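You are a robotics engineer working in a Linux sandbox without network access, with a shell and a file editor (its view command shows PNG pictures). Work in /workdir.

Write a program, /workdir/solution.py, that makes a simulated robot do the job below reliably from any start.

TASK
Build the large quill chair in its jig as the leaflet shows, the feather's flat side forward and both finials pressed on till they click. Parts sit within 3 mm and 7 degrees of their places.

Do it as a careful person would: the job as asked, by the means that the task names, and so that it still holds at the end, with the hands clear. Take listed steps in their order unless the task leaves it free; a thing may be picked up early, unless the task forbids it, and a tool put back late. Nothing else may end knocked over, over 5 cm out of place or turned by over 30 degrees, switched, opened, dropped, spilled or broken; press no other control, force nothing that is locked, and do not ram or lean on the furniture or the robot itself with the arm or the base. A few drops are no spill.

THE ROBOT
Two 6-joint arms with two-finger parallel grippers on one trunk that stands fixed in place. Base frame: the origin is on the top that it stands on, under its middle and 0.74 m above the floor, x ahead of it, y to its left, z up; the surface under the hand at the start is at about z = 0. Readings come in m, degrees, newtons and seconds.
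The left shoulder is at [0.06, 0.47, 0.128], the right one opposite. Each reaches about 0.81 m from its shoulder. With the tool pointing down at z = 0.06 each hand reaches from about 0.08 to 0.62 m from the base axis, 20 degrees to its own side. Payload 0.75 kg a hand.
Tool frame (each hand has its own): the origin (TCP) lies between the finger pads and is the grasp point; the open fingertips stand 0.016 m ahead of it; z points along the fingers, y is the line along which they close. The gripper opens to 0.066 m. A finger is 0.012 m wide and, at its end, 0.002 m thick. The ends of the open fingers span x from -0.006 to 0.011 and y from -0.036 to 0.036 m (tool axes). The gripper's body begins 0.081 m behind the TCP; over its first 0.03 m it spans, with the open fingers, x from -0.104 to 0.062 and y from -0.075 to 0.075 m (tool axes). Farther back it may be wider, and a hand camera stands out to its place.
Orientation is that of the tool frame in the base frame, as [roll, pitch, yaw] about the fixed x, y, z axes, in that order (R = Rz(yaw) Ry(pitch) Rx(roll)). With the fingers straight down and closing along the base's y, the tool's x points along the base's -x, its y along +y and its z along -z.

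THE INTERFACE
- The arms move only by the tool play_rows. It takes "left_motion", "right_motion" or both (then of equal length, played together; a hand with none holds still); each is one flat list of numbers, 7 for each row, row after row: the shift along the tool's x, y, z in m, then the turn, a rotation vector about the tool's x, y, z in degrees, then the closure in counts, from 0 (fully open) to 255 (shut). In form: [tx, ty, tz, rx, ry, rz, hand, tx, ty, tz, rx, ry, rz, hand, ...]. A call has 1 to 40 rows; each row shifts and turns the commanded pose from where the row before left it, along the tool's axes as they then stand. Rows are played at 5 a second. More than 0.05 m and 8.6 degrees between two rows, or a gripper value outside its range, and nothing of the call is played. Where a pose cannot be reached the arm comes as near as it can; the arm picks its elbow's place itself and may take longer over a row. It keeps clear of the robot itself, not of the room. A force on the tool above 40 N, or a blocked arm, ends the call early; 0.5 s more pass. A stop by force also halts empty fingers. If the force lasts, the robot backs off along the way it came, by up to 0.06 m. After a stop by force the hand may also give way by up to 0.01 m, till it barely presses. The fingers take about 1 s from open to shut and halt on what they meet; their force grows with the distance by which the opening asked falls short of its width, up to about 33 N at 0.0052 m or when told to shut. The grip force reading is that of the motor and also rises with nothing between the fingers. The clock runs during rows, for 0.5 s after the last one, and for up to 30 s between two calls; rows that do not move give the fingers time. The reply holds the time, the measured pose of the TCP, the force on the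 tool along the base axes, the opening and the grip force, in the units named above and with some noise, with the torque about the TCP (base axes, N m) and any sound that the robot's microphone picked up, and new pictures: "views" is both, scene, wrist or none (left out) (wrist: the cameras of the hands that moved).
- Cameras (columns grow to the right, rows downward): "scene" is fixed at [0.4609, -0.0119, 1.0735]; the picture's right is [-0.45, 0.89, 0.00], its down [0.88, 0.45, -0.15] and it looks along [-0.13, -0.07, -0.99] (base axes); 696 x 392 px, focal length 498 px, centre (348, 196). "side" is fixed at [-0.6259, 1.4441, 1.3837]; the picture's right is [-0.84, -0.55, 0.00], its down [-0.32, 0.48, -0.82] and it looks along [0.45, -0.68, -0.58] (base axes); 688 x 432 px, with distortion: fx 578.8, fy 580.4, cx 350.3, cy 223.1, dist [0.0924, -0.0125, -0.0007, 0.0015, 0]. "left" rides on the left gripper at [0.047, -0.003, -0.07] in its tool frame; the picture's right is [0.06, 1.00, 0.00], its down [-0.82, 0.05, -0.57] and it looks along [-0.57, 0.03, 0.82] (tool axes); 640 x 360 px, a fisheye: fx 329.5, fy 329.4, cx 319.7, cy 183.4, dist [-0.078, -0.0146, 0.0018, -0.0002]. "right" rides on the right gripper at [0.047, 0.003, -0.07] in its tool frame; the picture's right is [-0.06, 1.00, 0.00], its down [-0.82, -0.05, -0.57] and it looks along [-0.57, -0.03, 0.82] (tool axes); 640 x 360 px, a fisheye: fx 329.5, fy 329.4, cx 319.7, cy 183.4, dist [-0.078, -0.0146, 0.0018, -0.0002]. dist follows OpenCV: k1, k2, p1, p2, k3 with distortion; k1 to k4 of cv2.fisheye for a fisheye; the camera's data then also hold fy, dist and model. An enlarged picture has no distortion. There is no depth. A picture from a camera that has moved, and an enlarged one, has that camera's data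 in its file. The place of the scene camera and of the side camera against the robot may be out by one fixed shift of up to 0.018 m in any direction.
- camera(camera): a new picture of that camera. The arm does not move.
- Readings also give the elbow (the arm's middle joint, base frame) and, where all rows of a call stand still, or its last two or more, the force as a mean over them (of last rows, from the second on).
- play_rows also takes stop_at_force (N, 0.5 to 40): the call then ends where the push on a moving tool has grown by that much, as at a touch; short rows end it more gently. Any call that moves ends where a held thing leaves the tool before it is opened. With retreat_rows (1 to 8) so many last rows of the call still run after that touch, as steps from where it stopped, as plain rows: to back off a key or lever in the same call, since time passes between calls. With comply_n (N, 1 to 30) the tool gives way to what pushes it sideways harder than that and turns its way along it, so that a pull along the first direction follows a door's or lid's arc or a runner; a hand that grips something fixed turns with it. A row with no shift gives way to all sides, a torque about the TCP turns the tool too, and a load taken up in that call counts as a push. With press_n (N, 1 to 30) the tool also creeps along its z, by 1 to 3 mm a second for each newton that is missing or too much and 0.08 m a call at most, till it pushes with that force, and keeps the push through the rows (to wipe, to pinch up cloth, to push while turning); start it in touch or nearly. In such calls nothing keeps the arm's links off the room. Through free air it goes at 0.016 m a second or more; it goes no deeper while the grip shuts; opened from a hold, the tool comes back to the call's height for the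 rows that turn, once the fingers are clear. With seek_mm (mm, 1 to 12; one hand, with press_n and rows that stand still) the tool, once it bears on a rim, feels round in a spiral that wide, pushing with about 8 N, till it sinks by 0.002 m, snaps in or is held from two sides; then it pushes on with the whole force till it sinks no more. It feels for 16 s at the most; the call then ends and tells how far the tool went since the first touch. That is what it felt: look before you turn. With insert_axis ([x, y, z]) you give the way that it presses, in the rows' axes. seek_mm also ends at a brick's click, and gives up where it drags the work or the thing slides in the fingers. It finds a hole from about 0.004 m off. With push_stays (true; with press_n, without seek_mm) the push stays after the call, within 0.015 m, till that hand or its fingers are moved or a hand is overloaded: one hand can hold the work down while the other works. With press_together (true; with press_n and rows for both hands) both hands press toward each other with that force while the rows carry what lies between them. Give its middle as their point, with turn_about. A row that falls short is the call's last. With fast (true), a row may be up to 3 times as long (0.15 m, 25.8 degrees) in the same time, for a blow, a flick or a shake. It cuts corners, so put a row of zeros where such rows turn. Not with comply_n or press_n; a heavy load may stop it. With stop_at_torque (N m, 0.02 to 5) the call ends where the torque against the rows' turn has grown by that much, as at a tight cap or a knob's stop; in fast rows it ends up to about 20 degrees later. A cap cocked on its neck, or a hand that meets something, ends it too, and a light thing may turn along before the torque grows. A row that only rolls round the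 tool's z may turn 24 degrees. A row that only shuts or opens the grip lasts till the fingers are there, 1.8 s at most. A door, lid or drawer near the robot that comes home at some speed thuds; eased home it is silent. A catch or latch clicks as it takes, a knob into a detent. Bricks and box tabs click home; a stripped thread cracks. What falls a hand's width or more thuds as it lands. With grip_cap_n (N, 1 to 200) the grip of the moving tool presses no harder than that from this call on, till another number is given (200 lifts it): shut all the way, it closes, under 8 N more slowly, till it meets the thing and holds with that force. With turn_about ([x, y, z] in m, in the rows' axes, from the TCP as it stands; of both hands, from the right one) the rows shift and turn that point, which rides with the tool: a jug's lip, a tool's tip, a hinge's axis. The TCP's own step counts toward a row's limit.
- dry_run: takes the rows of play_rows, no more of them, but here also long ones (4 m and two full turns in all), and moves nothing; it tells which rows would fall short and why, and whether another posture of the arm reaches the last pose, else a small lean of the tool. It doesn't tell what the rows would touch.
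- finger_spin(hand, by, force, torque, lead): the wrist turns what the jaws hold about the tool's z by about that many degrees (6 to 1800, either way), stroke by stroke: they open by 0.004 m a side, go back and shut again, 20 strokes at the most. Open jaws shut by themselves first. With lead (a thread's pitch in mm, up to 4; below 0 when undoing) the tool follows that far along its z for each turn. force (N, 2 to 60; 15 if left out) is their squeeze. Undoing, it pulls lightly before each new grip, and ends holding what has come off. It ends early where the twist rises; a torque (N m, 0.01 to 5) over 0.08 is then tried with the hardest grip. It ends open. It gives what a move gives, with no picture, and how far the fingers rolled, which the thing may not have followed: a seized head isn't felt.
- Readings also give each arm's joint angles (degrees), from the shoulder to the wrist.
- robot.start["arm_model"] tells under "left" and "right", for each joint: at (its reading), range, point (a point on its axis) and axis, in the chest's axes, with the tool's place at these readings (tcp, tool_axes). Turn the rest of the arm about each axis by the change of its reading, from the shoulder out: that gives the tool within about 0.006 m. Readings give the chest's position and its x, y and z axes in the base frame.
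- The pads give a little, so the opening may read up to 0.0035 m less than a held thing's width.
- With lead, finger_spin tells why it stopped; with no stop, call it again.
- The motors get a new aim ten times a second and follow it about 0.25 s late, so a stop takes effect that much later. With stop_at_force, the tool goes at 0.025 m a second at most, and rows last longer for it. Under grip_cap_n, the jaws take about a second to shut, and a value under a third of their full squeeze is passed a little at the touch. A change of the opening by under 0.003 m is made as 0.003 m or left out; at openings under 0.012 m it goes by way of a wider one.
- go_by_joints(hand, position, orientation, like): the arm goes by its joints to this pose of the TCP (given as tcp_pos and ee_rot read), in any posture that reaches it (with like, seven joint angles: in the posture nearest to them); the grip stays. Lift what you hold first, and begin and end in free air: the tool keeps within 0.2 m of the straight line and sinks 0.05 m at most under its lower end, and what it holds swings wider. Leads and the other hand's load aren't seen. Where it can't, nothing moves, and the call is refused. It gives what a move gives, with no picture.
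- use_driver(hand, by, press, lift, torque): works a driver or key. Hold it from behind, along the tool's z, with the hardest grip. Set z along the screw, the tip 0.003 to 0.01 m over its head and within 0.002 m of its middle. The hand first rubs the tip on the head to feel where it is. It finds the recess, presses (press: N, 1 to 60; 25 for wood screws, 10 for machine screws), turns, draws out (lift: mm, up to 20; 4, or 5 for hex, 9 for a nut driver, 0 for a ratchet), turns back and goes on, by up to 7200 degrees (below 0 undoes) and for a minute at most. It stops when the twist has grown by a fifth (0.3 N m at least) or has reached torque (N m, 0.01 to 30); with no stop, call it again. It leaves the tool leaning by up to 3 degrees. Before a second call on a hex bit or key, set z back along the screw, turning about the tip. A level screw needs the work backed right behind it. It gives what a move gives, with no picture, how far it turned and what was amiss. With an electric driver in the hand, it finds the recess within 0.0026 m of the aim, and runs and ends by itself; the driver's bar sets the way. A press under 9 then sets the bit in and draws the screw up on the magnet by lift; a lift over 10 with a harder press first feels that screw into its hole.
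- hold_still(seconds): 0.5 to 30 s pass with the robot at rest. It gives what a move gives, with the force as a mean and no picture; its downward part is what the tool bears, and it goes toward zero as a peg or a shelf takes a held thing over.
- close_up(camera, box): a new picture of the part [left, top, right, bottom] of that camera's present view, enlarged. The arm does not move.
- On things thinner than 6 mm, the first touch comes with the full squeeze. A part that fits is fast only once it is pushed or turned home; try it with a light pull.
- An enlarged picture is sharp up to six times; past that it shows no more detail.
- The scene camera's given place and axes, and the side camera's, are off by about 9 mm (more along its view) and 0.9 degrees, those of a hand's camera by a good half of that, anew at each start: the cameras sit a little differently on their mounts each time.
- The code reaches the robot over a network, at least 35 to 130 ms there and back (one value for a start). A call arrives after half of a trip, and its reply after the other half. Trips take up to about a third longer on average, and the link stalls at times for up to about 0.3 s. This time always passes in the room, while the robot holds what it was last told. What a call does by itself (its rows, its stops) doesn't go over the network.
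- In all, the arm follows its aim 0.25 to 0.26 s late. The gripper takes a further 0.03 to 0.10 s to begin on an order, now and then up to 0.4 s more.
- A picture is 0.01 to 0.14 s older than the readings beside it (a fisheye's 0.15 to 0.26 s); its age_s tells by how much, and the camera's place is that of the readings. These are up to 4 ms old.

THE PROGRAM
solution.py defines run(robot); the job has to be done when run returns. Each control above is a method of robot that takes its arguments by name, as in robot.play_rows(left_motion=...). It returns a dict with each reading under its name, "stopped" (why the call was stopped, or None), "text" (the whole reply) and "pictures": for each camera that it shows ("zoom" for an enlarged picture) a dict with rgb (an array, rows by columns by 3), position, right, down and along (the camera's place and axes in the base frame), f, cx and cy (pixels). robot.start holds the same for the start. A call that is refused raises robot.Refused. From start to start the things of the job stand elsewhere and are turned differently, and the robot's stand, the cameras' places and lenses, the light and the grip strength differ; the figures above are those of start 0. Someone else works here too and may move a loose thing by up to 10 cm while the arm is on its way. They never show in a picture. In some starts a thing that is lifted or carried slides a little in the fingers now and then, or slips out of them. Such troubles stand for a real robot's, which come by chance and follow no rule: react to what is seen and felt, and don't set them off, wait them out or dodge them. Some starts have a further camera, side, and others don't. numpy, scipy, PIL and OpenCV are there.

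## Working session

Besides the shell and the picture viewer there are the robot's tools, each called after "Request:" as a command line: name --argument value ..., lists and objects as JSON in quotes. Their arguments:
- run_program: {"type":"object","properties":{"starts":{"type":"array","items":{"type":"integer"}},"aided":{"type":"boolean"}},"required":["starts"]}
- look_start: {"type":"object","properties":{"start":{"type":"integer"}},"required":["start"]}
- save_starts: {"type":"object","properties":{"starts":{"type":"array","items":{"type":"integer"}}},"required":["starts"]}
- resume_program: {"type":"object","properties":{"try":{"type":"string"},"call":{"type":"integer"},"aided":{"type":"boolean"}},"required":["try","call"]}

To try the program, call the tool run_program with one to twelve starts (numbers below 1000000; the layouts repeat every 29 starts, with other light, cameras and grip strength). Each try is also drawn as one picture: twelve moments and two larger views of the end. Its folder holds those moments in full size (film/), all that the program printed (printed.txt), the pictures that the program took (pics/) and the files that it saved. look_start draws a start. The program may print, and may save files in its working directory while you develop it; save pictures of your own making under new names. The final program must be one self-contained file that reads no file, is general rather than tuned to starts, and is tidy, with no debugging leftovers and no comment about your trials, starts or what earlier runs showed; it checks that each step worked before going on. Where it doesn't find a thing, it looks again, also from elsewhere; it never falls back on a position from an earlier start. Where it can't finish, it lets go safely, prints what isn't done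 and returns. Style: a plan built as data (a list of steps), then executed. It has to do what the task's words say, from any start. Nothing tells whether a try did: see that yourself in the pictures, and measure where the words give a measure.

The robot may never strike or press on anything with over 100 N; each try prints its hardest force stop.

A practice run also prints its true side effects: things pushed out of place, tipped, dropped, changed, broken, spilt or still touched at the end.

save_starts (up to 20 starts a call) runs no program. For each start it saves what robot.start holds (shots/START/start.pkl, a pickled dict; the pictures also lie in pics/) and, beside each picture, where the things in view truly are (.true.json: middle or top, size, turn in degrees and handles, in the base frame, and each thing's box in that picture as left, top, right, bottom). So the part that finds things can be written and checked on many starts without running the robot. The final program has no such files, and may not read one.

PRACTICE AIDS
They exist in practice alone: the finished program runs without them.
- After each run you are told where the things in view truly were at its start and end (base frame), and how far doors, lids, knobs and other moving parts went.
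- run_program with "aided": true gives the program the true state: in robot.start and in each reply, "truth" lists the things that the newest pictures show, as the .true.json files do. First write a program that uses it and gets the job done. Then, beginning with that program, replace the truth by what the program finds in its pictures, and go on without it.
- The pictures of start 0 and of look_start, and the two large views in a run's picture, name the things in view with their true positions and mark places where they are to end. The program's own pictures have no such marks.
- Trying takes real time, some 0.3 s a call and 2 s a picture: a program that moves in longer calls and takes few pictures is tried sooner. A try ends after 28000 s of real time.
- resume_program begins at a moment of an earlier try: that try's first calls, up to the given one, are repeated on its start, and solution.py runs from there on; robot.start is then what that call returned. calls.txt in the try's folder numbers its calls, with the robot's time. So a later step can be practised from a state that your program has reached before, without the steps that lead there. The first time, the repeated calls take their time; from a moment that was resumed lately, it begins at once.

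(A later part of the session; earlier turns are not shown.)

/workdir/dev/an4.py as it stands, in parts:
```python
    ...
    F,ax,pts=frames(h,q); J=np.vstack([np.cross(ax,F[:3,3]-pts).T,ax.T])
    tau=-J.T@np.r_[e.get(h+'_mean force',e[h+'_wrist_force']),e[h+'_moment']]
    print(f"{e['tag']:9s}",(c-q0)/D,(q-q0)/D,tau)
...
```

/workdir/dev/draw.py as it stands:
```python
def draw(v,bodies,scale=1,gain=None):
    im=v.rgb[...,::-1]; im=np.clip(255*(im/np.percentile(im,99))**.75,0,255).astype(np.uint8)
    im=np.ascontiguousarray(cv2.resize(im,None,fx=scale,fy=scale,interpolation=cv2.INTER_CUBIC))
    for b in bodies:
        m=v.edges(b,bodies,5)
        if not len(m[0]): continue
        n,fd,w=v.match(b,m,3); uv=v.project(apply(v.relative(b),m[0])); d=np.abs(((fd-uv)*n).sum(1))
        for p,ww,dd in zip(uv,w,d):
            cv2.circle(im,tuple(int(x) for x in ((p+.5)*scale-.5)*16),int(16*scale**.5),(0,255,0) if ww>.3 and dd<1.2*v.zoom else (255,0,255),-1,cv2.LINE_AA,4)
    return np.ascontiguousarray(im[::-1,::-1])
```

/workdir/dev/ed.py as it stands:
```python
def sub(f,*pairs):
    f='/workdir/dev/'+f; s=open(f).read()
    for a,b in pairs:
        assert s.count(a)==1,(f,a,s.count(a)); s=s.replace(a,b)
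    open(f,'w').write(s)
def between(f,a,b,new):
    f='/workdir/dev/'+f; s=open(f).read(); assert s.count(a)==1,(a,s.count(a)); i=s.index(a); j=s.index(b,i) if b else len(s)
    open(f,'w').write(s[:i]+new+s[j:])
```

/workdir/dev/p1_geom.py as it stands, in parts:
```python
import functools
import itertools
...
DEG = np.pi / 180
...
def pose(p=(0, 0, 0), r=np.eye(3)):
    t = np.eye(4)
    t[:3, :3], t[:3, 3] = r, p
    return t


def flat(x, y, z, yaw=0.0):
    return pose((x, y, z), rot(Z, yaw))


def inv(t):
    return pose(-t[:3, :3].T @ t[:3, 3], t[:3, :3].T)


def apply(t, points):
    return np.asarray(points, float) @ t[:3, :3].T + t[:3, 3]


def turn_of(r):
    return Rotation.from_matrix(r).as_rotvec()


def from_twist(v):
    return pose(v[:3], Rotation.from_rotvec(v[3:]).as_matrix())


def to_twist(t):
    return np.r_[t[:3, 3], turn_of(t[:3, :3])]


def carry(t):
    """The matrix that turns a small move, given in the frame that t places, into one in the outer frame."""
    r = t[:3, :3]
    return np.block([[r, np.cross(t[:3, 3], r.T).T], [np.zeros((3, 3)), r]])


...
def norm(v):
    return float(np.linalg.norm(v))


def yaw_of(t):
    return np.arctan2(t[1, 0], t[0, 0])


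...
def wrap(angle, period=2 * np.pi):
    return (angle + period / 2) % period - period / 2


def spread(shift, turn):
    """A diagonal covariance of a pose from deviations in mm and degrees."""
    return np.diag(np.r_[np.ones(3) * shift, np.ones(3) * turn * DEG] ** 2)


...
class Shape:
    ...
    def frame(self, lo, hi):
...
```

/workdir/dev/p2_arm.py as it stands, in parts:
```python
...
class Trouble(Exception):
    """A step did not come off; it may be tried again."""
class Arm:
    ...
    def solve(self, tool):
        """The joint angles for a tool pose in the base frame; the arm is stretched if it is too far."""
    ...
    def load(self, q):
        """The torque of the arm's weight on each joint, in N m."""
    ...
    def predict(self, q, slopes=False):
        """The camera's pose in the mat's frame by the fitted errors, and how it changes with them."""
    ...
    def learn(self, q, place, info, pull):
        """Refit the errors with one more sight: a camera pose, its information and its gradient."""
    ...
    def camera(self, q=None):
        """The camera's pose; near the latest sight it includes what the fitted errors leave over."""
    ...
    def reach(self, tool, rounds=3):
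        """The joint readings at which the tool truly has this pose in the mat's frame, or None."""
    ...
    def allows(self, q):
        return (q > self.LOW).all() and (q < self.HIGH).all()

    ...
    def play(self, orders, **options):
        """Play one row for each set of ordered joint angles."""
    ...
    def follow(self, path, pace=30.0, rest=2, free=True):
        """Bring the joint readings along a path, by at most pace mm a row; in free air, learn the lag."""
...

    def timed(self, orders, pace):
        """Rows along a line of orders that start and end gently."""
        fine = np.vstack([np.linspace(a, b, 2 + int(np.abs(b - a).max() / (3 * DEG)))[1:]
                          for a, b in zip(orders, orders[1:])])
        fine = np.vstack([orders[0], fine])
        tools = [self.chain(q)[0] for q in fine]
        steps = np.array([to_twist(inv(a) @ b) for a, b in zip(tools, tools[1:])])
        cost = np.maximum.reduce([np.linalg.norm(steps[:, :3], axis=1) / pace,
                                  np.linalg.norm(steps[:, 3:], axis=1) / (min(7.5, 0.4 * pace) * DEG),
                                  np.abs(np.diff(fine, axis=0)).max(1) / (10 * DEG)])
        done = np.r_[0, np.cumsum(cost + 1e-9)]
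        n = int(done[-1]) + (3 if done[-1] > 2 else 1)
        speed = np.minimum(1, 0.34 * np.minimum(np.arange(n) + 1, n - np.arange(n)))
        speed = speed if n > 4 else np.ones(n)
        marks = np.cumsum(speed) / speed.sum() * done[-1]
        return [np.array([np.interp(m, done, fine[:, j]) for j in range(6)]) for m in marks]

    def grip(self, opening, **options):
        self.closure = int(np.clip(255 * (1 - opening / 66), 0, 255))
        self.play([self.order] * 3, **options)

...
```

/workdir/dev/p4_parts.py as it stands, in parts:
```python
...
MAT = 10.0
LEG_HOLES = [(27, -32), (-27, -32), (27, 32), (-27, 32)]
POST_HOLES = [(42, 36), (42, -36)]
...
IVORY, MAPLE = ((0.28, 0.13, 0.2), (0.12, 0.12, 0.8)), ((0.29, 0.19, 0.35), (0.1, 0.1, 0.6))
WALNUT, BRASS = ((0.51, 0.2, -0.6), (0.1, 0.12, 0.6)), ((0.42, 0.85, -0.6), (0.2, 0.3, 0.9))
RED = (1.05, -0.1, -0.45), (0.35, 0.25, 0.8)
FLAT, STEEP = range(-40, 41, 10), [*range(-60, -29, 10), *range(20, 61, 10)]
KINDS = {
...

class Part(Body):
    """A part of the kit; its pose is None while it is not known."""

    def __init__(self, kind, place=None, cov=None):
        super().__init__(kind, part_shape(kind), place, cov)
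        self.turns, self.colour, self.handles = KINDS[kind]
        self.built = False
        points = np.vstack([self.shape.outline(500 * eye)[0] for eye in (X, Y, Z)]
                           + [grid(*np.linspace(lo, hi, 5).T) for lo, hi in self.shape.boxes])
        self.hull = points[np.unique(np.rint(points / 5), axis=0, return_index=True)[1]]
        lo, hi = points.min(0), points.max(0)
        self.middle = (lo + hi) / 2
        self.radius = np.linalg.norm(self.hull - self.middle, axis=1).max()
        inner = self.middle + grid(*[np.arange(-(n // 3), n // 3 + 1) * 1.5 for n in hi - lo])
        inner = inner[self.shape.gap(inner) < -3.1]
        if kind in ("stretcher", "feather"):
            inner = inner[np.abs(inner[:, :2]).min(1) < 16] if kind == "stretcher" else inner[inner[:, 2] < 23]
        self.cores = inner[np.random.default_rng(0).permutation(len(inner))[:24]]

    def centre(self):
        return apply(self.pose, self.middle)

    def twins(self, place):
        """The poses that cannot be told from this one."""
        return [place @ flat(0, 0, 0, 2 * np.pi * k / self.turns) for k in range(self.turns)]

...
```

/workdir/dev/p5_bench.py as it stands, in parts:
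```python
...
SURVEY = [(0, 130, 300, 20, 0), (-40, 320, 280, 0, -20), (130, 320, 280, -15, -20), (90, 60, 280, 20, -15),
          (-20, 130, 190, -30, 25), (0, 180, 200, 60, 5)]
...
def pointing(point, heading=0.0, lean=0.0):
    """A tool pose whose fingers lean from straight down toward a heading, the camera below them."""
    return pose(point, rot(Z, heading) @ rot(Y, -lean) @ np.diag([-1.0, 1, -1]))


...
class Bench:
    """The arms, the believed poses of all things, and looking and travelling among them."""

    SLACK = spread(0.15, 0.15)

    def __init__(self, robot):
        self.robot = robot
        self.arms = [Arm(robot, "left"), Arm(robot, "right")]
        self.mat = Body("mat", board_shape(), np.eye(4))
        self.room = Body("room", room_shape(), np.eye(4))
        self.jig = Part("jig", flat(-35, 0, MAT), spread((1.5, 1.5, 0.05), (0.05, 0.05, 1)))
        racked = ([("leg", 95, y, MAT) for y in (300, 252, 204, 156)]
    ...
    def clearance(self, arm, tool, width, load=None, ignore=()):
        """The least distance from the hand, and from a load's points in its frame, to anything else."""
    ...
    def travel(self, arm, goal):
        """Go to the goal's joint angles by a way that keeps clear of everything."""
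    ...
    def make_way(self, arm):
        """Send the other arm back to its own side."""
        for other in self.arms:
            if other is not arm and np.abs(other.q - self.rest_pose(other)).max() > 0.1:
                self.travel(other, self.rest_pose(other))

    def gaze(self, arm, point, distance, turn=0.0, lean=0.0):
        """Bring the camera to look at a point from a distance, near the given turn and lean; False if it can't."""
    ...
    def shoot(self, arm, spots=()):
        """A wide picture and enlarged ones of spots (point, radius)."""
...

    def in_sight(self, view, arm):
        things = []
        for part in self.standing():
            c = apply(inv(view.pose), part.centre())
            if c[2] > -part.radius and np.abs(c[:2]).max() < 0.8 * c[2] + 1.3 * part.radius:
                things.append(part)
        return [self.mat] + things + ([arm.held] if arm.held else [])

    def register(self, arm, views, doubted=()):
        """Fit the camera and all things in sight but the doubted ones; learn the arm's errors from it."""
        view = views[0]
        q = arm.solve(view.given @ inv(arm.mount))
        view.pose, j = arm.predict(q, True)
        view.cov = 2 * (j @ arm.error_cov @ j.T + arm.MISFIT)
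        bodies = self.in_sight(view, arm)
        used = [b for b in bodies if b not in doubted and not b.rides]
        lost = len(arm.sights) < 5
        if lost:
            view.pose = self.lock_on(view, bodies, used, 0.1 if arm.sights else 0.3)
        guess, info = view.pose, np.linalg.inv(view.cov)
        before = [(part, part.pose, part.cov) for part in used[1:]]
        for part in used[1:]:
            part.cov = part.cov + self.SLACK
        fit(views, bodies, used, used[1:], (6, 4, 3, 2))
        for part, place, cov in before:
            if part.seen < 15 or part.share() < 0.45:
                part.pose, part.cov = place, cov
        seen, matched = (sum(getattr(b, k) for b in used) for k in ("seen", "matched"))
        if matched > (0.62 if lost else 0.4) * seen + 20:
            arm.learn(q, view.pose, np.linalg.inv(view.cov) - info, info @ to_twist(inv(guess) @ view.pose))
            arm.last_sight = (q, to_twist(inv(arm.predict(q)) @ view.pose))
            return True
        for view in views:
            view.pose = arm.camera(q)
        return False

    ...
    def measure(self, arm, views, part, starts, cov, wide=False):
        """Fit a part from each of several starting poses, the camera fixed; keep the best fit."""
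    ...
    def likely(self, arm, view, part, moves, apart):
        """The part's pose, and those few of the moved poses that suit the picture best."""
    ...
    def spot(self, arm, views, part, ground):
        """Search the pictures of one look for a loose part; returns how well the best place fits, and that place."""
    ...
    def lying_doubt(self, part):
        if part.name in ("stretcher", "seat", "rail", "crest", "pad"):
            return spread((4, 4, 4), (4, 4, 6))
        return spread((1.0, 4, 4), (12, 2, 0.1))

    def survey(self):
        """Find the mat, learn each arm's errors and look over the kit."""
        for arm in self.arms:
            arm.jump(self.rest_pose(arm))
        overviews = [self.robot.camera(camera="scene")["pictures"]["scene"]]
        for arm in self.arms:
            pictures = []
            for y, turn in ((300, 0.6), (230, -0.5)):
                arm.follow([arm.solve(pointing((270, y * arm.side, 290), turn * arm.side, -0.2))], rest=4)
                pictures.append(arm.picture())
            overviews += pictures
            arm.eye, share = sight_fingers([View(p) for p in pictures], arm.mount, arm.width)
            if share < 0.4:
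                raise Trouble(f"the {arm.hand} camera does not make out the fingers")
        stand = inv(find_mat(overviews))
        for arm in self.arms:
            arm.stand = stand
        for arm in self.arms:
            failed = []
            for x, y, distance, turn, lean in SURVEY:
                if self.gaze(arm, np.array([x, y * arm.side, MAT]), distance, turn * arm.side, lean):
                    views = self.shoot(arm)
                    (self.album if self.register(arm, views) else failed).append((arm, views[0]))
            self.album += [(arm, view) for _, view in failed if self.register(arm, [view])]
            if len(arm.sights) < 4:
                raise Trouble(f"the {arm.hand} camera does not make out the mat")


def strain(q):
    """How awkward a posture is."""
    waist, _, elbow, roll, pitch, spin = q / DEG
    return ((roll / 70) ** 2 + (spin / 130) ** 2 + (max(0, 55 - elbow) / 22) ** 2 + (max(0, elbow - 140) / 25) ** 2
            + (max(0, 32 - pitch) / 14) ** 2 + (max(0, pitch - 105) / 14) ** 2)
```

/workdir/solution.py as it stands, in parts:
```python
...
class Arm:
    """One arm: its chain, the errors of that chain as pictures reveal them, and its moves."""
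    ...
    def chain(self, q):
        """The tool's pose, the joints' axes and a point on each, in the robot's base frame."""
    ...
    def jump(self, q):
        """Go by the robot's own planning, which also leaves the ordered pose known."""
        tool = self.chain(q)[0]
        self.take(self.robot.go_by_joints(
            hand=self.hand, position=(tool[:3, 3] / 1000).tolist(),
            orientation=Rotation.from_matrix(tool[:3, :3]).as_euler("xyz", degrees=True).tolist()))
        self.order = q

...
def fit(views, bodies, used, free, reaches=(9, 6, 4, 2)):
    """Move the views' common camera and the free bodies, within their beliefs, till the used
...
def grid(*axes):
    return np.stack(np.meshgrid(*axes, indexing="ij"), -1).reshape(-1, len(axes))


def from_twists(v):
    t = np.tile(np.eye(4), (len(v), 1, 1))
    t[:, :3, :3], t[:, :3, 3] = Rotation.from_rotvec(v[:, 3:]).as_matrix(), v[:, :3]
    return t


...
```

```bash
cd /workdir/dev; python - <<'E'
from ed import *
between('p4_parts.py','FLAT, STEEP =','class Part(Body)','''FLAT, STEEP = range(-40, 51, 10), range(20, 51, 5)
KINDS = {
    "jig": (2, WALNUT, []),
    "leg": (24, IVORY, [((0, 0, z), 0, 9, STEEP) for z in (44, 50, 58)]),
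    "post": (24, IVORY, [((0, 0, z), 0, 9, STEEP) for z in (40, 48, 56)]),
    "stretcher": (2, IVORY, [((0, y, 4.5), 0, 8, FLAT) for y in (32, -32)]
                  + [((x, 0, 4.5), 90, 8, FLAT) for x in (27, -27)]),
    "seat": (1, MAPLE, [((x, 0, 6), a, w, FLAT) for x, w in ((-31.5, 19), (36.5, 29)) for a in (90, -90)]
             + [((0, y, 6), a, 26, FLAT) for y in (35, -35) for a in (0, 180)]),
    "pad": (4, RED, [((0, 0, 13), 0, 52, FLAT)]),
    "rail": (2, MAPLE, [((0, y, 5), 90, 16, FLAT) for y in (0, -14)]),
    "crest": (2, WALNUT, [((0, 0, 8), 90, 13, FLAT)]),
    "feather": (1, BRASS, [((0, 0, 17), a, 10, range(25, 61, 5)) for a in range(-60, 61, 15)]),
    "finial": (24, BRASS, [((0, 0, 12), 0, 15, range(-90, 91, 10))]),
}


''')
sub('p4_parts.py',('        self.built = False\n','        self.built, self.anchor = False, None\n'))
sub('p5_bench.py',('def register(self, arm, views, doubted=()):','def register(self, arm, views, doubted=(), touching=False):'),
('''        view.cov = 2 * (j @ arm.error_cov @ j.T + arm.MISFIT)
''','''        view.cov = 2 * (j @ arm.error_cov @ j.T + arm.MISFIT) + touching * spread(2, 0.5)
'''),
('''        fit(views, bodies, used, used[1:], (6, 4, 3, 2))
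''','''        fit(views, bodies, used, used[1:], (14, 9, 6, 4, 3, 2) if touching else (9, 6, 4, 3, 2))
'''),
('''            arm.learn(q, view.pose, np.linalg.inv(view.cov) - info, info @ to_twist(inv(guess) @ view.pose))
            arm.last_sight = (q, to_twist(inv(arm.predict(q)) @ view.pose))
            return True
''','''            if not touching:
                arm.learn(q, view.pose, np.linalg.inv(view.cov) - info, info @ to_twist(inv(guess) @ view.pose))
                arm.last_sight = (q, to_twist(inv(arm.predict(q)) @ view.pose))
            return True
'''),
('SLACK = spread(0.15, 0.15)','SLACK = spread((0.1, 0.1, 0.03), 0.2)'),
('''    def in_sight(self''','''    def look(self, arm, spots=(), doubted=(), touching=False):
        """Take pictures and learn from them where the hand is."""
        for _ in range(2):
            views = self.shoot(arm, spots)
            if self.register(arm, views, doubted, touching):
                break
        return views

    def in_sight(self'''))
sub('p2_arm.py',('''    def timed(self''','''    def glide(self, goal, pace=20.0, rest=2, free=True):
        """Move the tool along a straight line to a pose in the mat's frame."""
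        start = self.tool()
        shift, turn = goal[:3, 3] - start[:3, 3], turn_of(goal[:3, :3] @ start[:3, :3].T)
        count = 1 + int(norm(shift) / 8 + norm(turn) / (3 * DEG))
        marks = [0.1 / count] + [k / count for k in range(1, count + 1)]
        path = [self.reach(pose(start[:3, 3] + k * shift, from_twist(np.r_[0, 0, 0, k * turn])[:3, :3] @ start[:3, :3]))
                for k in marks]
        if any(q is None for q in path):
            raise Trouble(f"the {self.hand} arm does not reach")
        self.follow(path, pace, rest, free)

    def trim(self, goal, point, pace=6.0, free=True):
        """Bring a point (tool's frame) to where it is at the goal, the wrist still unless it is badly turned."""
        start = self.tool()
        if norm(turn_of(goal[:3, :3] @ start[:3, :3].T)) > 1.2 * DEG:
            return self.glide(goal, pace, 3, free)
        slopes = np.array([apply(self.tool(self.q + 1e-3 * e), point) - apply(start, point) for e in np.eye(6)[:3]])
        change = np.r_[np.linalg.solve(slopes.T * 1e3, apply(goal, point) - apply(start, point)), 0, 0, 0]
        self.follow([self.q + change], pace, 3, free)

    def timed(self'''))
E
cat > p6_job.py <<'E'
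# ---------------------------------------------------------------- handling parts

PAD = np.array([2.8, 0, 8])
Grasp = collections.namedtuple("Grasp", "arm hold width twin short")
Grasp.__doc__ = "An arm, its tool's pose in the part's frame, the width, the goal's twin, and how far short of home it lets go."


def lifted(place, height):
    return pose((0, 0, height)) @ place


def backed(tool, distance):
    return tool @ pose((0, 0, -distance))


class Builder(Bench):
    """Finds, takes, fits and checks the parts."""

    def __init__(self, robot):
        super().__init__(robot)
        self.done = {"jig": self.jig}

    # ------------------------------------------------------------ finding

    def leaf_through(self, part, album):
        """The places at which the pictures seem to show a part, the likeliest first."""
        ground, found = self.ground(part), []
        for arm, view in album:
            found.append(self.spot(arm, [view], part, ground))
            if found[-1][0] > 0.8:
                break
        return [place for score, place in sorted(found, key=lambda f: -f[0]) if score > 0.42]

    def inspect(self, arm, views, part):
        """Make sure of a loose part's pose from close by; False if it is not about there."""
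        ground = self.ground(part)
        ground = ground[np.linalg.norm((ground - part.centre())[:, :2], axis=1) < 22]
        score, place = self.spot(arm, views, part, ground)
        if score > 0.5:
            self.measure(arm, views, part, [place], self.lying_doubt(part))
        return score > 0.5

    def view_closely(self, part):
        """Bring a camera near a part's believed place and look at it."""
        at = part.centre()
        for arm in sorted(self.arms, key=lambda a: norm(apply(a.stand, a.shoulder) - at)):
            if not arm.held and self.gaze(arm, at, 125 + 1.2 * part.radius):
                return arm, self.look(arm, [(at, part.radius + 12)], [part])
        raise Trouble(f"no camera gets near the {part.name}")

    def find(self, part):
        """Find a loose part: at its believed place, in the last pictures, or by looking round again."""
        def places():
            if part.pose is not None:
                yield part.pose
            part.pose = None
            yield from self.leaf_through(part, self.album[-1:])[:1]
            for shift in (0, 1):
                self.album = []
                for arm in self.arms:
                    self.scan(arm, shift)
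                yield from self.leaf_through(part, self.album)[:3]

        for place in places():
            part.pose, part.cov = place, self.lying_doubt(part)
            arm, views = self.view_closely(part)
            if self.inspect(arm, views, part):
                return
            self.album.append((arm, views[0]))
            part.pose = None
        raise Trouble(f"the {part.name} is not to be found")

    # ------------------------------------------------------------ choosing a grasp

    def seating(self, step, height):
        """The part's level pose when its underside is at that height of what it goes on."""
        at = np.array([apply(self.done[name].pose, (x, y, height)) for name, x, y in step.onto])
        own, middle = np.array(step.own, float), at.mean(0)
        yaw = wrap(yaw_of(self.done[step.onto[0][0]].pose), np.pi)
        if len(own) > 1:
            yaw = np.angle(np.sum((at - middle)[:, :2] @ (1, 1j) * (own @ (1, -1j))))
        return flat(*middle, yaw)

    def choose(self, part, mouth, home):
        """The best way to take a part and bring it by way of the mouth to its home."""
        def cost(arm, tool):
            q = arm.solve(inv(arm.stand) @ tool)
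            return strain(q) if arm.allows(q) else np.inf

        def best_twins(arm, place, hold, more):
            costs = np.array([cost(arm, t @ hold) + more(t @ hold) for t in part.twins(place)])
            return [(costs[k], k) for k in np.argsort(costs)[:7] if costs[k] < 14]

        @functools.lru_cache(None)
        def taking(k, twin):
            arm, hold, width = holds[k]
            tool = part.twins(part.pose)[twin] @ hold
            opening = min(66, width + 12)
            if any(arm.reach(t) is None for t in (tool, backed(tool, 35), lifted(tool, 30))):
                return np.inf
            room = min(self.clearance(arm, backed(tool, back), opening) - back / 15 for back in (0, 10, 22, 35))
            return np.inf if room < 0 else 2 * np.exp(-room / 2)

        @functools.lru_cache(None)
        def fitting(k, twin):
            arm, hold, width = holds[k]
            top, bottom = (part.twins(place)[twin] @ hold for place in (mouth, home))
            depth = norm(top[:3, 3] - bottom[:3, 3])
            for short in np.arange(0, max(0.6 * depth, 3) if depth > 30 or part.name == "pad" else 1, 2 + depth // 25):
                tool = lifted(bottom, short)
                if any(arm.reach(t) is None for t in (tool, backed(tool, 35), lifted(top, 20))):
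                    continue
                room = min(self.clearance(arm, t, min(66, width + 8), ignore=[part])
                           for t in (tool, lifted(tool, (depth - short) / 2), lifted(top, 10), backed(tool, 15), backed(tool, 35)))
                if room > 0.5:
                    return 3 * np.exp(-room / 3) + short / 15, short
            return np.inf, 0

        holds, options = [], []
        for arm, (point, angle, width, leans) in itertools.product(self.arms, part.handles):
            for lean in leans:
                hold = pointing(point, angle * DEG, lean * DEG)
                picks = best_twins(arm, part.pose, hold, lambda t: 30 * t[2, 1] ** 2)
                places = best_twins(arm, mouth, hold, lambda t: 0) if picks else []
                for deep in (8, 6, 4) if part.turns < 24 or part.name == "finial" else (8,):
                    shifted = hold @ pose(-PAD - (0, 0, 8 - deep))
                    foot = apply(inv(shifted @ arm.eye), (0, 0, 0))
                    blind = max(0, np.arctan2(abs(foot[1]), foot[2]) / DEG - 24) / 3 if part.turns == 24 else 0
                    holds.append((arm, shifted, width))
                    base = 0.25 * (8 - deep) + blind + (lean / 45) ** 2
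                    options += [(base + a + 1.5 * b, len(holds) - 1, i, j) for a, i in picks for b, j in places]
        best = (np.inf,)
        for base, k, i, j in sorted(options):
            if base > best[0]:
                break
            if taking(k, i) < np.inf:
                best = min(best, (base + taking(k, i) + fitting(k, j)[0], k, i, j))
        if best[0] == np.inf:
            return None
        _, k, i, j = best
        part.pose = part.twins(part.pose)[i]
        spin = carry(flat(0, 0, 0, -2 * np.pi * i / part.turns))
        part.cov = spin @ part.cov @ spin.T
        return Grasp(*holds[k], j, fitting(k, j)[1])

    # ------------------------------------------------------------ taking

    def grip_doubt(self, hold, shift, turn):
        """The covariance of a part's pose from deviations along and about the gripping pads' axes."""
        j = carry(hold @ pose(PAD))
        return j @ spread(shift, turn) @ j.T

    def take(self, part, grasp):
        arm, hold = grasp.arm, grasp.hold
        self.make_way(arm)
        arm.grip(min(66, grasp.width + 14))
        self.travel(arm, arm.reach(backed(part.pose @ hold, 35)))
        arm.play([arm.order])
        views = self.look(arm, [(part.centre(), part.radius)], [part])
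        if self.measure(arm, views, part, [part.pose], part.cov + spread((0.5, 0.5, 0.1), 1), wide=True) < 0.45:
            raise Trouble(f"the {part.name} is not where it was")
        if part.turns == 24:
            hold = self.respin(part, hold, arm.tool())
        tool = part.pose @ hold
        arm.glide(backed(tool, 8), 12)
        arm.trim(tool, PAD)
        for _ in range(3):
            miss = apply(inv(arm.tool()) @ tool, PAD) - PAD
            if abs(miss[1]) < 0.7 and norm(miss) < 1.5:
                break
            arm.trim(tool, PAD)
        arm.grip(0)
        arm.play([arm.order] * 2)
        if not -5 < arm.width - grasp.width < 2.5:
            raise Trouble(f"the fingers close to {arm.width:.0f} mm on the {part.name}")
        views = self.look(arm, [(part.centre(), part.radius)], [part], touching=True)
        tool = views[0].pose @ inv(arm.eye)
        off = to_twist(inv(tool @ pose(PAD)) @ part.pose @ hold @ pose(PAD)) * (0, 1, 0, 1, 0, 1)
        squared = tool @ pose(PAD) @ from_twist(-off) @ inv(tool @ pose(PAD)) @ part.pose
        self.measure(arm, views, part, [squared], self.grip_doubt(hold, (0.4, 1, 0.4), (1, 0.6, 1)), wide=True)
        part.anchor = part.pose = inv(views[0].pose) @ part.pose
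        part.rides, arm.held = True, part
        arm.glide(lifted(arm.tool(), 30), 8, free=False)

    def respin(self, part, hold, tool):
        """Turn a round part's frame about its axis so that the hold is as like the tool's pose as it can be."""
        m = hold[:3, :3] @ tool[:3, :3].T @ part.pose[:3, :3]
        part.pose = part.pose @ flat(0, 0, 0, np.arctan2(m[0, 1] - m[1, 0], m[0, 0] + m[1, 1]))
        return hold

    def check_hold(self, arm, views):
        """Measure how the held part sits in the fingers."""
        part = arm.held
        pad = inv(arm.eye) @ pose(PAD)
        slides = np.arange(-10, 10.1, 1.0)
        moves = pad @ from_twists(grid(slides, [0], slides, [0], np.arange(-20, 21, 2) * DEG, [0])) @ inv(pad)
        part.pose = part.anchor
        starts = self.likely(arm, views[0], part, moves, 2)
        hold = inv(arm.eye @ part.anchor)
        share = self.measure(arm, views, part, starts, self.grip_doubt(hold, (0.5, 0.5, 0.5), (0.7, 1.5, 0.7)))
        if np.abs(apply(part.pose, part.hull) - apply(part.anchor, part.hull)).max() > 2.5:
            part.anchor = part.pose
        if arm.width < 3 or share < 0.3:
            raise Trouble(f"the {part.name} is not seen in the fingers")

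    # ------------------------------------------------------------ fitting

    def fit_in(self, step, part, grasp):
        arm = grasp.arm

        def tool_at(height, above=0.0):
            return lifted(part.twins(self.seating(step, height))[grasp.twin], above) @ inv(arm.eye @ part.pose)

        def spots():
            return [(self.seating(step, step.mouth)[:3, 3], 18 + np.abs(step.own).max())]

        def miss():
            return (arm.camera() @ part.pose)[:3, 3] - self.seating(step, step.mouth)[:3, 3]

        self.travel(arm, arm.reach(tool_at(step.mouth, 20)))
        arm.play([arm.order])
        self.check_hold(arm, self.look(arm, spots()))
        for attempt in range(5):
            arm.glide(tool_at(step.mouth, 7), 8, 3)
            self.check_hold(arm, self.look(arm, spots()))
            foot = (arm.eye @ part.pose)[:3, 3]
            for above in (4, 2, 1.2, 0.8):
                arm.trim(tool_at(step.mouth, above), foot)
                if above < 3 and norm(miss()[:2]) < 0.5:
                    break
            arm.trim(tool_at(step.mouth - 5), foot, 3, free=False)
            views = self.look(arm, spots(), touching=True)
            self.check_hold(arm, views)
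            sunk = (self.seating(step, step.mouth) - views[0].pose @ part.pose)[2, 3]
            if sunk > 2.8:
                break
            arm.glide(tool_at(step.mouth, 12), 8, free=False)
        else:
            raise Trouble(f"the {part.name} does not go in")
        arm.glide(tool_at(step.home + grasp.short, -1.0), 5, free=False)
        arm.grip(min(66, grasp.width + 8))
        arm.play([arm.order])
        part.pose = part.twins(self.seating(step, step.home))[grasp.twin]
        part.rides, arm.held = False, None
        arm.glide(backed(arm.tool(), 35), 10, 3, free=False)

    def check_fit(self, arm, step, part):
        """Look how a released part sits; returns how far it is above its home."""
        for other in self.done.values():
            other.cov = other.cov + spread((0.3, 0.3, 0.05), (0.7, 0.7, 0.3) if other.turns == 24 else (0.2, 0.2, 0.5))
        home = part.pose
        views = self.look(arm, [(part.centre(), part.radius)], [part])
        moves = from_twists(grid([0], [0], np.arange(-6, step.mouth - step.home + 3, 0.7), [0], [0], [0]))
        starts = self.likely(arm, views[0], part, moves, 1.5)
        share = self.measure(arm, views, part, starts, spread((0.3, 0.3, 2), 1.5))
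        if share < 0.4:
            raise Trouble(f"the {part.name} is not seen in its place")
        return part.pose[2, 3] - home[2, 3]

    def build(self, step):
        part = next(p for p in self.parts if p.name == step.kind and not p.built)
        if part.name not in ("leg", "post", "feather"):
            self.find(part)
        grasp = self.choose(part, self.seating(step, step.mouth), self.seating(step, step.home))
        if grasp is None:
            raise Trouble(f"no way to take the {part.name}")
        self.take(part, grasp)
        self.fit_in(step, part, grasp)
        self.check_fit(grasp.arm, step, part)
        part.built, self.done[step.name] = True, part

    def take_stock(self):
        self.survey()
        for part in self.parts:
            if part.pose is None:
                found = self.leaf_through(part, self.album)
                if found:
                    part.pose, part.cov = found[0], self.lying_doubt(part)


E
cat > p7_plan.py <<'E'
# ---------------------------------------------------------------- the plan

# A step: the kind of part, the points of the finished things that it goes on, its own matching points,
# and the heights in those things' frames at which its underside first meets them and at which it is home.
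Step = collections.namedtuple("Step", "name kind onto own mouth home")
LEGS = ["rear right leg", "front right leg", "rear left leg", "front left leg"]
POSTS = ["left post", "right post"]
ON_LEGS, ON_POSTS = ([(name, 0, 0) for name in names] for names in (LEGS, POSTS))
PLAN = [
    *[Step(name, "leg", [("jig", *hole)], [(0, 0)], 26, 8) for name, hole in zip(LEGS, LEG_HOLES)],
    Step("stretcher", "stretcher", ON_LEGS, LEG_HOLES, 87, 35),
    Step("seat", "seat", ON_LEGS, LEG_HOLES, 87, 78),
    Step("pad", "pad", [("seat", 0, 0)], [(0, 0)], 10, 4),
    *[Step(name, "post", [("seat", *hole)], [(0, 0)], 10, 1) for name, hole in zip(POSTS, POST_HOLES)],
    Step("back rail", "rail", ON_POSTS, [(0, 36), (0, -36)], 133, 28),
    Step("feather", "feather", [("back rail", 0, 0)], [(0, 0)], 9, 0),
    Step("crest", "crest", ON_POSTS, [(0, 36), (0, -36)], 133, 113),
    *[Step(name.replace("post", "finial"), "finial", [(name, 0, 0)], [(0, 0)], 133, 125) for name in POSTS],
]


def run(robot):
    builder = Builder(robot)
    builder.take_stock()
    for step in PLAN:
        builder.build(step)
E
python - <<'E'
from ed import *
sub('p1_geom.py',('import functools','import collections\nimport functools'))
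between('p5_bench.py','''        for arm in self.arms:
            failed = []''','def strain','''        for arm in self.arms:
            self.scan(arm, 0)
            if len(arm.sights) < 4:
                raise Trouble(f"the {arm.hand} camera does not make out the mat")

    def scan(self, arm, shift):
        """Look over the arm's side of the bench and put the pictures in the album."""
        failed = []
        for x, y, distance, turn, lean in SURVEY:
            point = np.array([x - 60 * shift, (y + 70 * shift) * arm.side, MAT])
            if self.gaze(arm, point, distance, (turn + 35 * shift) * arm.side, lean):
                views = self.shoot(arm)
                (self.album if self.register(arm, views) else failed).append((arm, views[0]))
        self.album += [(arm, view) for _, view in failed if self.register(arm, [view])]


''')
E
cat > dbg.py <<'E'


# ======== development hook (not part of the final program)
import pickle, time, traceback, sys, os
np.set_printoptions(precision=1, suppress=True, linewidth=220)
LOG = open('log.txt', 'a', buffering=1)
class Proxy:
    def __init__(s, r, n=0): s.r, s.n, s.start, s.Refused, s.t = r, n, r.start, r.Refused, 0
    def __getattr__(s, k):
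        def f(**a):
            s.n += 1; o = getattr(s.r, k)(**a); s.t = o.get('t', s.t)
            snd = [l for l in o['text'].split('\n') if 'sound' in l.lower() or 'click' in l.lower() or 'thud' in l.lower()]
            if snd or o.get('stopped'): log('   !!', o.get('stopped'), snd)
            return o
        return f
P = None; NPIC = [0]
def log(*a): print(*[f'{x:.2f}' if isinstance(x, float) else x for x in a], file=LOG)
def tw(a, b): return to_twist(inv(a) @ b) * [1, 1, 1, 57.3, 57.3, 57.3]
def dump(b, arm, views, tag):
    NPIC[0] += 1; ims = [cv2.resize(draw(v, b.in_sight(v, arm)), (480, 480), interpolation=cv2.INTER_AREA) for v in views]
    cv2.putText(ims[0], f'{NPIC[0]} {tag}', (3, 15), 0, .5, (0, 255, 255), 1); cv2.imwrite(f'v{NPIC[0]:03d}.jpg', np.hstack(ims)); return f'v{NPIC[0]}'
def hook(cls, name, after):
    f = getattr(cls, name)
    def g(*a, **k):
        t = time.process_time()
        try: r = f(*a, **k)
        except Trouble as e: log('   trouble in', name, e); raise
        after(r, time.process_time() - t, *a, **k); return r
    setattr(cls, name, g)
def _reg(r, t, b, arm, views, doubted=(), touching=False):
    u = [x for x in b.in_sight(views[0], arm) if x not in doubted and not x.rides]
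    d = (views[0].pose @ inv(arm.eye))[:3, 3] - b.before[:3, 3]
    if len(arm.sights) > 6 or not r: log(f'  look#{P.n}', arm.hand[0], 'ok' if r else 'FAIL', 'T' * touching, f'{sum(x.matched for x in u):.0f}/{sum(x.seen for x in u)}', 'd', d, *[f'{x.name}:{x.share():.1f}' for x in u if x.seen > 25 and x.share() < .5], '' if r else dump(b, arm, views, 'fail'))
_r = Bench.register
def reg(b, arm, *a, **k): b.before = arm.tool(); return _r(b, arm, *a, **k)
Bench.register = reg; hook(Bench, 'register', _reg)
def _meas(r, t, b, arm, views, part, starts, cov, wide=False):
    who = sys._getframe(2).f_code.co_name
    if who == 'judge': return
    W = views[0].pose @ part.pose if part.rides else part.pose
    log('   meas', who, part.name, f'{r:.2f}/{part.seen}', 'd', tw(starts[0], part.pose), 'at', W[:3, 3], 'ax', W[:2, 2] * 57.3, f'yaw {yaw_of(W) / DEG:.1f}', dump(b, arm, views, who))
hook(Bench, 'measure', _meas)
def _trim(r, t, arm, goal, point, *a, **k):
    log('    trim', apply(arm.tool(), point) - apply(goal, point), tw(goal, arm.tool())[3:], 'F', np.array(arm.reply[arm.hand + '_wrist_force']))
hook(Arm, 'trim', _trim)
hook(Arm, 'grip', lambda r, t, arm, o, **k: log('    grip', o, 'width', arm.width))
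def _choose(g, t, b, part, mouth, home):
    if g is None: return log(' choose none')
    a, c = part.pose @ g.hold, part.twins(home)[g.twin] @ g.hold
    hd = lambda T: f'head {np.arctan2(T[1, 1], T[0, 1]) / DEG - 90:.0f} lean {np.arcsin(-T[2, 0]) / DEG:.0f} q {(g.arm.solve(inv(g.arm.stand) @ T) / DEG).round()}'
    log(' choose', g.arm.hand, apply(g.hold, PAD), hd(a), '->', hd(c), 'short', g.short, f'{t:.0f}s')
hook(Builder, 'choose', _choose)
def save(b, name):
    album, b.album, b.robot = b.album, [], None
    for a in b.arms: a.robot = None
    pickle.dump((b, P.n, NPIC[0]), open(f'state_{name}.pkl', 'wb'))
    b.album, b.robot = album, P
    for a in b.arms: a.robot = P
class _U(pickle.Unpickler):
    def find_class(s, m, n): return globals()[n] if n in ('Builder', 'Arm', 'Part', 'Body', 'Shape', 'View', 'Step', 'Grasp') else super().find_class(m, n)
class _M: pass
_m = _M(); _m.__dict__.update(globals()); sys.modules.setdefault(Builder.__module__, _m)
_build = Builder.build
def build(b, step):
    k = PLAN.index(step); save(b, k); log(f'== {k} {step.name} call {P.n} t {P.t:.0f} cpu {time.process_time():.0f}')
    if k > LAST: raise SystemExit
    return _build(b, step)
Builder.build = build
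_run = run
def run(robot):
    global P
    P = Proxy(robot)
    try:
        if RESUME:
            b, P.n, NPIC[0] = _U(open(RESUME, 'rb')).load(); b.robot = P
            for a in b.arms: a.robot = P
            for step in PLAN[int(RESUME.split('_')[-1][:-4]):]: b.build(step)
        else: _run(P)
    except SystemExit: pass
    except Exception: log(traceback.format_exc()); print(traceback.format_exc()[-300:])
    log('end call', P.n, 't', P.t, 'cpu', time.process_time())
E
cat > build.sh <<'E'
#!/bin/bash
# build.sh LAST [RUN STEP]
cd /workdir/dev; R=None; [ -n "$2" ] && R="'/workdir/runs/$2/state_$3.pkl'" && grep "^== $3 " ../runs/$2/log.txt
(cat p[1-9]*.py; echo; echo "LAST, RESUME = $1, $R"; cat draw.py dbg.py) > ../solution.py; python -m py_compile ../solution.py
E
cat > vs.py <<'E'
import sys,cv2,numpy as np,glob
r=glob.glob('/workdir/runs/'+sys.argv[1]+'*')[0]; ims=[]
for n in sys.argv[2:]:
    im=cv2.imread(f'{r}/v{int(n.rstrip("wz")):03d}.jpg'); L=[im[:,i:i+480] for i in range(0,im.shape[1],480)]
    ims+=L[:1] if n[-1]=='w' else L[-1:] if n[-1]=='z' else L
n=min(len(ims),4 if len(ims)>6 else 3 if len(ims)!=4 else 2); ims+=[ims[0]*0]*(-len(ims)%n); im=np.vstack([np.hstack(ims[i:i+n]) for i in range(0,len(ims),n)])
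if n==4: im=cv2.resize(im,None,fx=.75,fy=.75,interpolation=cv2.INTER_AREA)
cv2.imwrite('/workdir/pics/m.png',im)
E
chmod +x build.sh; ./build.sh 3
```

```text
(no output)
```

Request:
run_program --starts '[0]'

```text
start 0: the program ran to its end; ended at 89 s after 49 calls; force stops 0; side effects: none; picture: runs/014_start0/film.png
truly, at the start (base frame, m): swan quill leg middle [0.455, 0.22, 0.054], turned -90.0 degrees; swan quill leg middle [0.455, 0.172, 0.054], turned -90.0 degrees; swan quill leg middle [0.455, 0.124, 0.054], turned -90.0 degrees; swan quill leg middle [0.455, 0.076, 0.054], turned -90.0 degrees; quill stretcher frame middle [0.35, 0.085, 0.023], turned -90.0 degrees; maple seat frame middle [0.339, 0.265, 0.022], turned -117.0 degrees; long quill post middle [0.465, -0.236, 0.08], turned -90.0 degrees; long quill post middle [0.465, -0.348, 0.08], turned -90.0 degrees; maple back rail middle [0.38, -0.25, 0.023], turned -90.0 degrees; feather splat middle [0.465, -0.289, 0.055], turned -90.0 degrees; arched crest rail middle [0.33, -0.25, 0.028], turned -90.0 degrees; drop-in seat pad middle [0.46, -0.448, 0.019], turned 165.0 degrees; brass finial middle [0.341, -0.378, 0.017], turned -106.0 degrees; brass finial middle [0.332, -0.466, 0.017], turned 129.0 degrees; weighted chair jig middle [0.325, -0.08, 0.023], turned -90.0 degrees; chair job board middle [0.36, -0.08, 0.014], turned -90.0 degrees
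truly, at the end (base frame, m): swan quill leg middle [0.455, 0.22, 0.054], turned -90.0 degrees; swan quill leg middle [0.455, 0.172, 0.054], turned -90.0 degrees; swan quill leg middle [0.455, 0.124, 0.054], turned -90.0 degrees; swan quill leg middle [0.455, 0.076, 0.054], turned -90.0 degrees; quill stretcher frame middle [0.35, 0.085, 0.023], turned -90.0 degrees; maple seat frame middle [0.339, 0.265, 0.022], turned -117.0 degrees; long quill post middle [0.465, -0.236, 0.08], turned -90.0 degrees; long quill post middle [0.465, -0.348, 0.08], turned -90.0 degrees; maple back rail middle [0.38, -0.25, 0.023], turned -90.0 degrees; feather splat middle [0.465, -0.289, 0.055], turned -90.0 degrees; arched crest rail middle [0.33, -0.25, 0.028], turned -90.0 degrees; drop-in seat pad middle [0.46, -0.448, 0.019], turned 165.0 degrees; brass finial middle [0.341, -0.378, 0.017], turned -106.0 degrees; brass finial middle [0.332, -0.466, 0.017], turned 129.0 degrees; weighted chair jig middle [0.325, -0.08, 0.023], turned -90.0 degrees; chair job board middle [0.36, -0.08, 0.014], turned -90.0 degrees
         ~~~~^^^^^^
  File "solution.py", line 1631, in save
    pickle.dump((b, P.n, NPIC[0]), open(f'state_{name}.pkl', 'wb'))
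    ~~~~~~~~~~~^^^^^^^^^^^^^^^^^^^^^^^^^^^^^^^^^^^^^^^^^^^^^^^^^^^^
_pickle.PicklingError: Can't pickle <class '<run_path>.Builder'>: import of module '<run_path>' failed
```

```bash
cd /workdir/dev; python - <<'E'
from ed import *
sub('dbg.py',("pickle.dump((b, P.n, NPIC[0]), open(f'state_{name}.pkl', 'wb'))","_K(open(f'state_{name}.pkl', 'wb')).dump((b, P.n, NPIC[0]))"))
between('dbg.py','class _U(','_build =','''class _K(pickle.Pickler):
    def persistent_id(s, o): return o.__name__ if isinstance(o, type) and o.__name__ in ('Builder', 'Arm', 'Part', 'Body', 'Shape', 'View', 'Step', 'Grasp') else None
class _U(pickle.Unpickler):
    def persistent_load(s, n): return globals()[n]
''')
E
./build.sh 3
```

```text
(no output)
```

Request:
run_program --starts '[0]'

```text
start 0: the program ran to its end; ended at 137 s after 61 calls; force stops 0; side effects: qc leg0 is still touched; picture: runs/015_start0/film.png
truly, at the start (base frame, m): swan quill leg middle [0.455, 0.22, 0.054], turned -90.0 degrees; swan quill leg middle [0.455, 0.172, 0.054], turned -90.0 degrees; swan quill leg middle [0.455, 0.124, 0.054], turned -90.0 degrees; swan quill leg middle [0.455, 0.076, 0.054], turned -90.0 degrees; quill stretcher frame middle [0.35, 0.085, 0.023], turned -90.0 degrees; maple seat frame middle [0.339, 0.265, 0.022], turned -117.0 degrees; long quill post middle [0.465, -0.236, 0.08], turned -90.0 degrees; long quill post middle [0.465, -0.348, 0.08], turned -90.0 degrees; maple back rail middle [0.38, -0.25, 0.023], turned -90.0 degrees; feather splat middle [0.465, -0.289, 0.055], turned -90.0 degrees; arched crest rail middle [0.33, -0.25, 0.028], turned -90.0 degrees; drop-in seat pad middle [0.46, -0.448, 0.019], turned 165.0 degrees; brass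 finial middle [0.341, -0.378, 0.017], turned -106.0 degrees; brass finial middle [0.332, -0.466, 0.017], turned 129.0 degrees; weighted chair jig middle [0.325, -0.08, 0.023], turned -90.0 degrees; chair job board middle [0.36, -0.08, 0.014], turned -90.0 degrees
truly, at the end (base frame, m): swan quill leg middle [0.455, 0.22, 0.054], turned -88.0 degrees; swan quill leg middle [0.455, 0.172, 0.054], turned -90.0 degrees; swan quill leg middle [0.455, 0.124, 0.054], turned -90.0 degrees; swan quill leg middle [0.455, 0.076, 0.054], turned -90.0 degrees; quill stretcher frame middle [0.35, 0.085, 0.023], turned -90.0 degrees; maple seat frame middle [0.339, 0.265, 0.022], turned -117.0 degrees; long quill post middle [0.465, -0.236, 0.08], turned -90.0 degrees; long quill post middle [0.465, -0.348, 0.08], turned -90.0 degrees; maple back rail middle [0.38, -0.25, 0.023], turned -90.0 degrees; feather splat middle [0.465, -0.289, 0.055], turned -90.0 degrees; arched crest rail middle [0.33, -0.25, 0.028], turned -90.0 degrees; drop-in seat pad middle [0.46, -0.448, 0.019], turned 165.0 degrees; brass finial middle [0.341, -0.378, 0.017], turned -106.0 degrees; brass finial middle [0.332, -0.466, 0.017], turned 129.0 degrees; teal t-shirt middle [0.304, 0.445, 0.034], its own corners (two of the hem, then the upper outer ends) [[0.373, 0.445, 0.002], [0.316, 0.445, 0.001], [0.275, 0.539, 0.001], [0.363, 0.363, 0.005]], the middle of its top edge [0.213, 0.45, 0.002], 21% lying open; chair leaflet middle [0.638, -0.002, 0.133], turned -91.0 degrees
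 return _build(b, step)
  File "solution.py", line 1524, in build
    self.take(part, grasp)
    ~~~~~~~~~^^^^^^^^^^^^^
  File "solution.py", line 1432, in take
    raise Trouble(f"the fingers close to {arm.width:.0f} mm on the {part.name}")
<run_path>.Trouble: the fingers close to 13 mm on the leg
```

```bash
cd /workdir; cat runs/015_start0/log.txt | head -70
```

```text
== 0 rear right leg call 49 t 91 cpu 43
 choose left [ 0.  0. 44.] head -30 lean 25 q [-34.  12. 112.   5.  32. -10.] -> head -60 lean 25 q [-65.  49.  46.   3.  60.  -7.] short 0.00 0s
    grip 23 width 23.20
  look#55 l ok  714/746 d [-0.3 -0.4  0.6] 
   meas take leg 0.84/319 d [ 0.1  0.   0.1  0.2  0.  -0. ] at [ 95.1 300.   10.1] ax [-0.  -0.2] yaw -30.0 v1
    trim [ 0.4 -2.4  0.2] [-0.1  0.4  0.2] F [-6.5  3.7  1.4]
    trim [-1.1  0.2  1.1] [-0.2  0.5  0.1] F [11.3 -7.7 -2.8]
    trim [-0.1  0.5 -0.8] [-0.1  0.5  0.1] F [-7.9  4.8  1.2]
    grip 0 width 12.70
Traceback (most recent call last):
  File "solution.py", line 1653, in run
    else: _run(P)
          ~~~~^^^
  File "solution.py", line 1563, in run
    builder.build(step)
    ~~~~~~~~~~~~~^^^^^^
  File "solution.py", line 1642, in build
    return _build(b, step)
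  File "solution.py", line 1524, in build
    self.take(part, grasp)
    ~~~~~~~~~^^^^^^^^^^^^^
  File "solution.py", line 1432, in take
    raise Trouble(f"the fingers close to {arm.width:.0f} mm on the {part.name}")
<run_path>.Trouble: the fingers close to 13 mm on the leg

end call 61 t 137.30 cpu 44.47
```

```bash
cd /workdir/dev; cat > exp4.py <<'E'
import pickle
def run(robot):
    arm=Arm(robot,'left'); out=[]
    for q0 in (np.array([-65,49,46,3,60,-7.])*DEG, np.array([-34,12,112,5,32,-10.])*DEG):
        q0=arm.solve(pose((0,0,120))@arm.chain(q0)[0]); arm.jump(q0) if arm.order is None else arm.follow([q0])
        arm.play([q0]*4)
        for step,rows in ((0.1,3),(0.3,3)):
            for s in ([1]*14+[-1]*28+[1]*14 if step==0.1 else [1]*5+[-1]*10+[1]*5):
                o=arm.order+s*step*DEG
                arm.play([o]*rows); out.append((arm.reply['t'],o,arm.q,arm.reply['left_joint angles']))
        for k in range(4):
            arm.play([arm.order]*5); out.append((arm.reply['t'],arm.order,arm.q,arm.reply['left_joint angles']))
    pickle.dump(out,open('steps.pkl','wb'))
E
cat p[1-2]*.py exp4.py > ../solution.py
```

```text
(no output)
```

Request:
run_program --starts '[0]'

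```text
start 0: the program ran to its end; ended at 207 s after 164 calls; force stops 0; side effects: none; picture: runs/016_start0/film.png
truly, at the start (base frame, m): swan quill leg middle [0.455, 0.22, 0.054], turned -90.0 degrees; swan quill leg middle [0.455, 0.172, 0.054], turned -90.0 degrees; swan quill leg middle [0.455, 0.124, 0.054], turned -90.0 degrees; swan quill leg middle [0.455, 0.076, 0.054], turned -90.0 degrees; quill stretcher frame middle [0.35, 0.085, 0.023], turned -90.0 degrees; maple seat frame middle [0.339, 0.265, 0.022], turned -117.0 degrees; long quill post middle [0.465, -0.236, 0.08], turned -90.0 degrees; long quill post middle [0.465, -0.348, 0.08], turned -90.0 degrees; maple back rail middle [0.38, -0.25, 0.023], turned -90.0 degrees; feather splat middle [0.465, -0.289, 0.055], turned -90.0 degrees; arched crest rail middle [0.33, -0.25, 0.028], turned -90.0 degrees; drop-in seat pad middle [0.46, -0.448, 0.019], turned 165.0 degrees; brass finial middle [0.341, -0.378, 0.017], turned -106.0 degrees; brass finial middle [0.332, -0.466, 0.017], turned 129.0 degrees; weighted chair jig middle [0.325, -0.08, 0.023], turned -90.0 degrees; chair job board middle [0.36, -0.08, 0.014], turned -90.0 degrees
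truly, at the end (base frame, m): swan quill leg middle [0.455, 0.22, 0.054], turned -90.0 degrees; swan quill leg middle [0.455, 0.172, 0.054], turned -90.0 degrees; swan quill leg middle [0.455, 0.124, 0.054], turned -90.0 degrees; swan quill leg middle [0.455, 0.076, 0.054], turned -90.0 degrees; quill stretcher frame middle [0.35, 0.085, 0.023], turned -90.0 degrees; maple seat frame middle [0.339, 0.265, 0.022], turned -117.0 degrees; long quill post middle [0.465, -0.236, 0.08], turned -90.0 degrees; long quill post middle [0.465, -0.348, 0.08], turned -90.0 degrees; maple back rail middle [0.38, -0.25, 0.023], turned -90.0 degrees; feather splat middle [0.465, -0.289, 0.055], turned -90.0 degrees; arched crest rail middle [0.33, -0.25, 0.028], turned -90.0 degrees; drop-in seat pad middle [0.46, -0.448, 0.019], turned 165.0 degrees; brass finial middle [0.341, -0.378, 0.017], turned -106.0 degrees; brass finial middle [0.332, -0.466, 0.017], turned 129.0 degrees; weighted chair jig middle [0.325, -0.08, 0.023], turned -90.0 degrees; chair job board middle [0.36, -0.08, 0.014], turned -90.0 degrees
```

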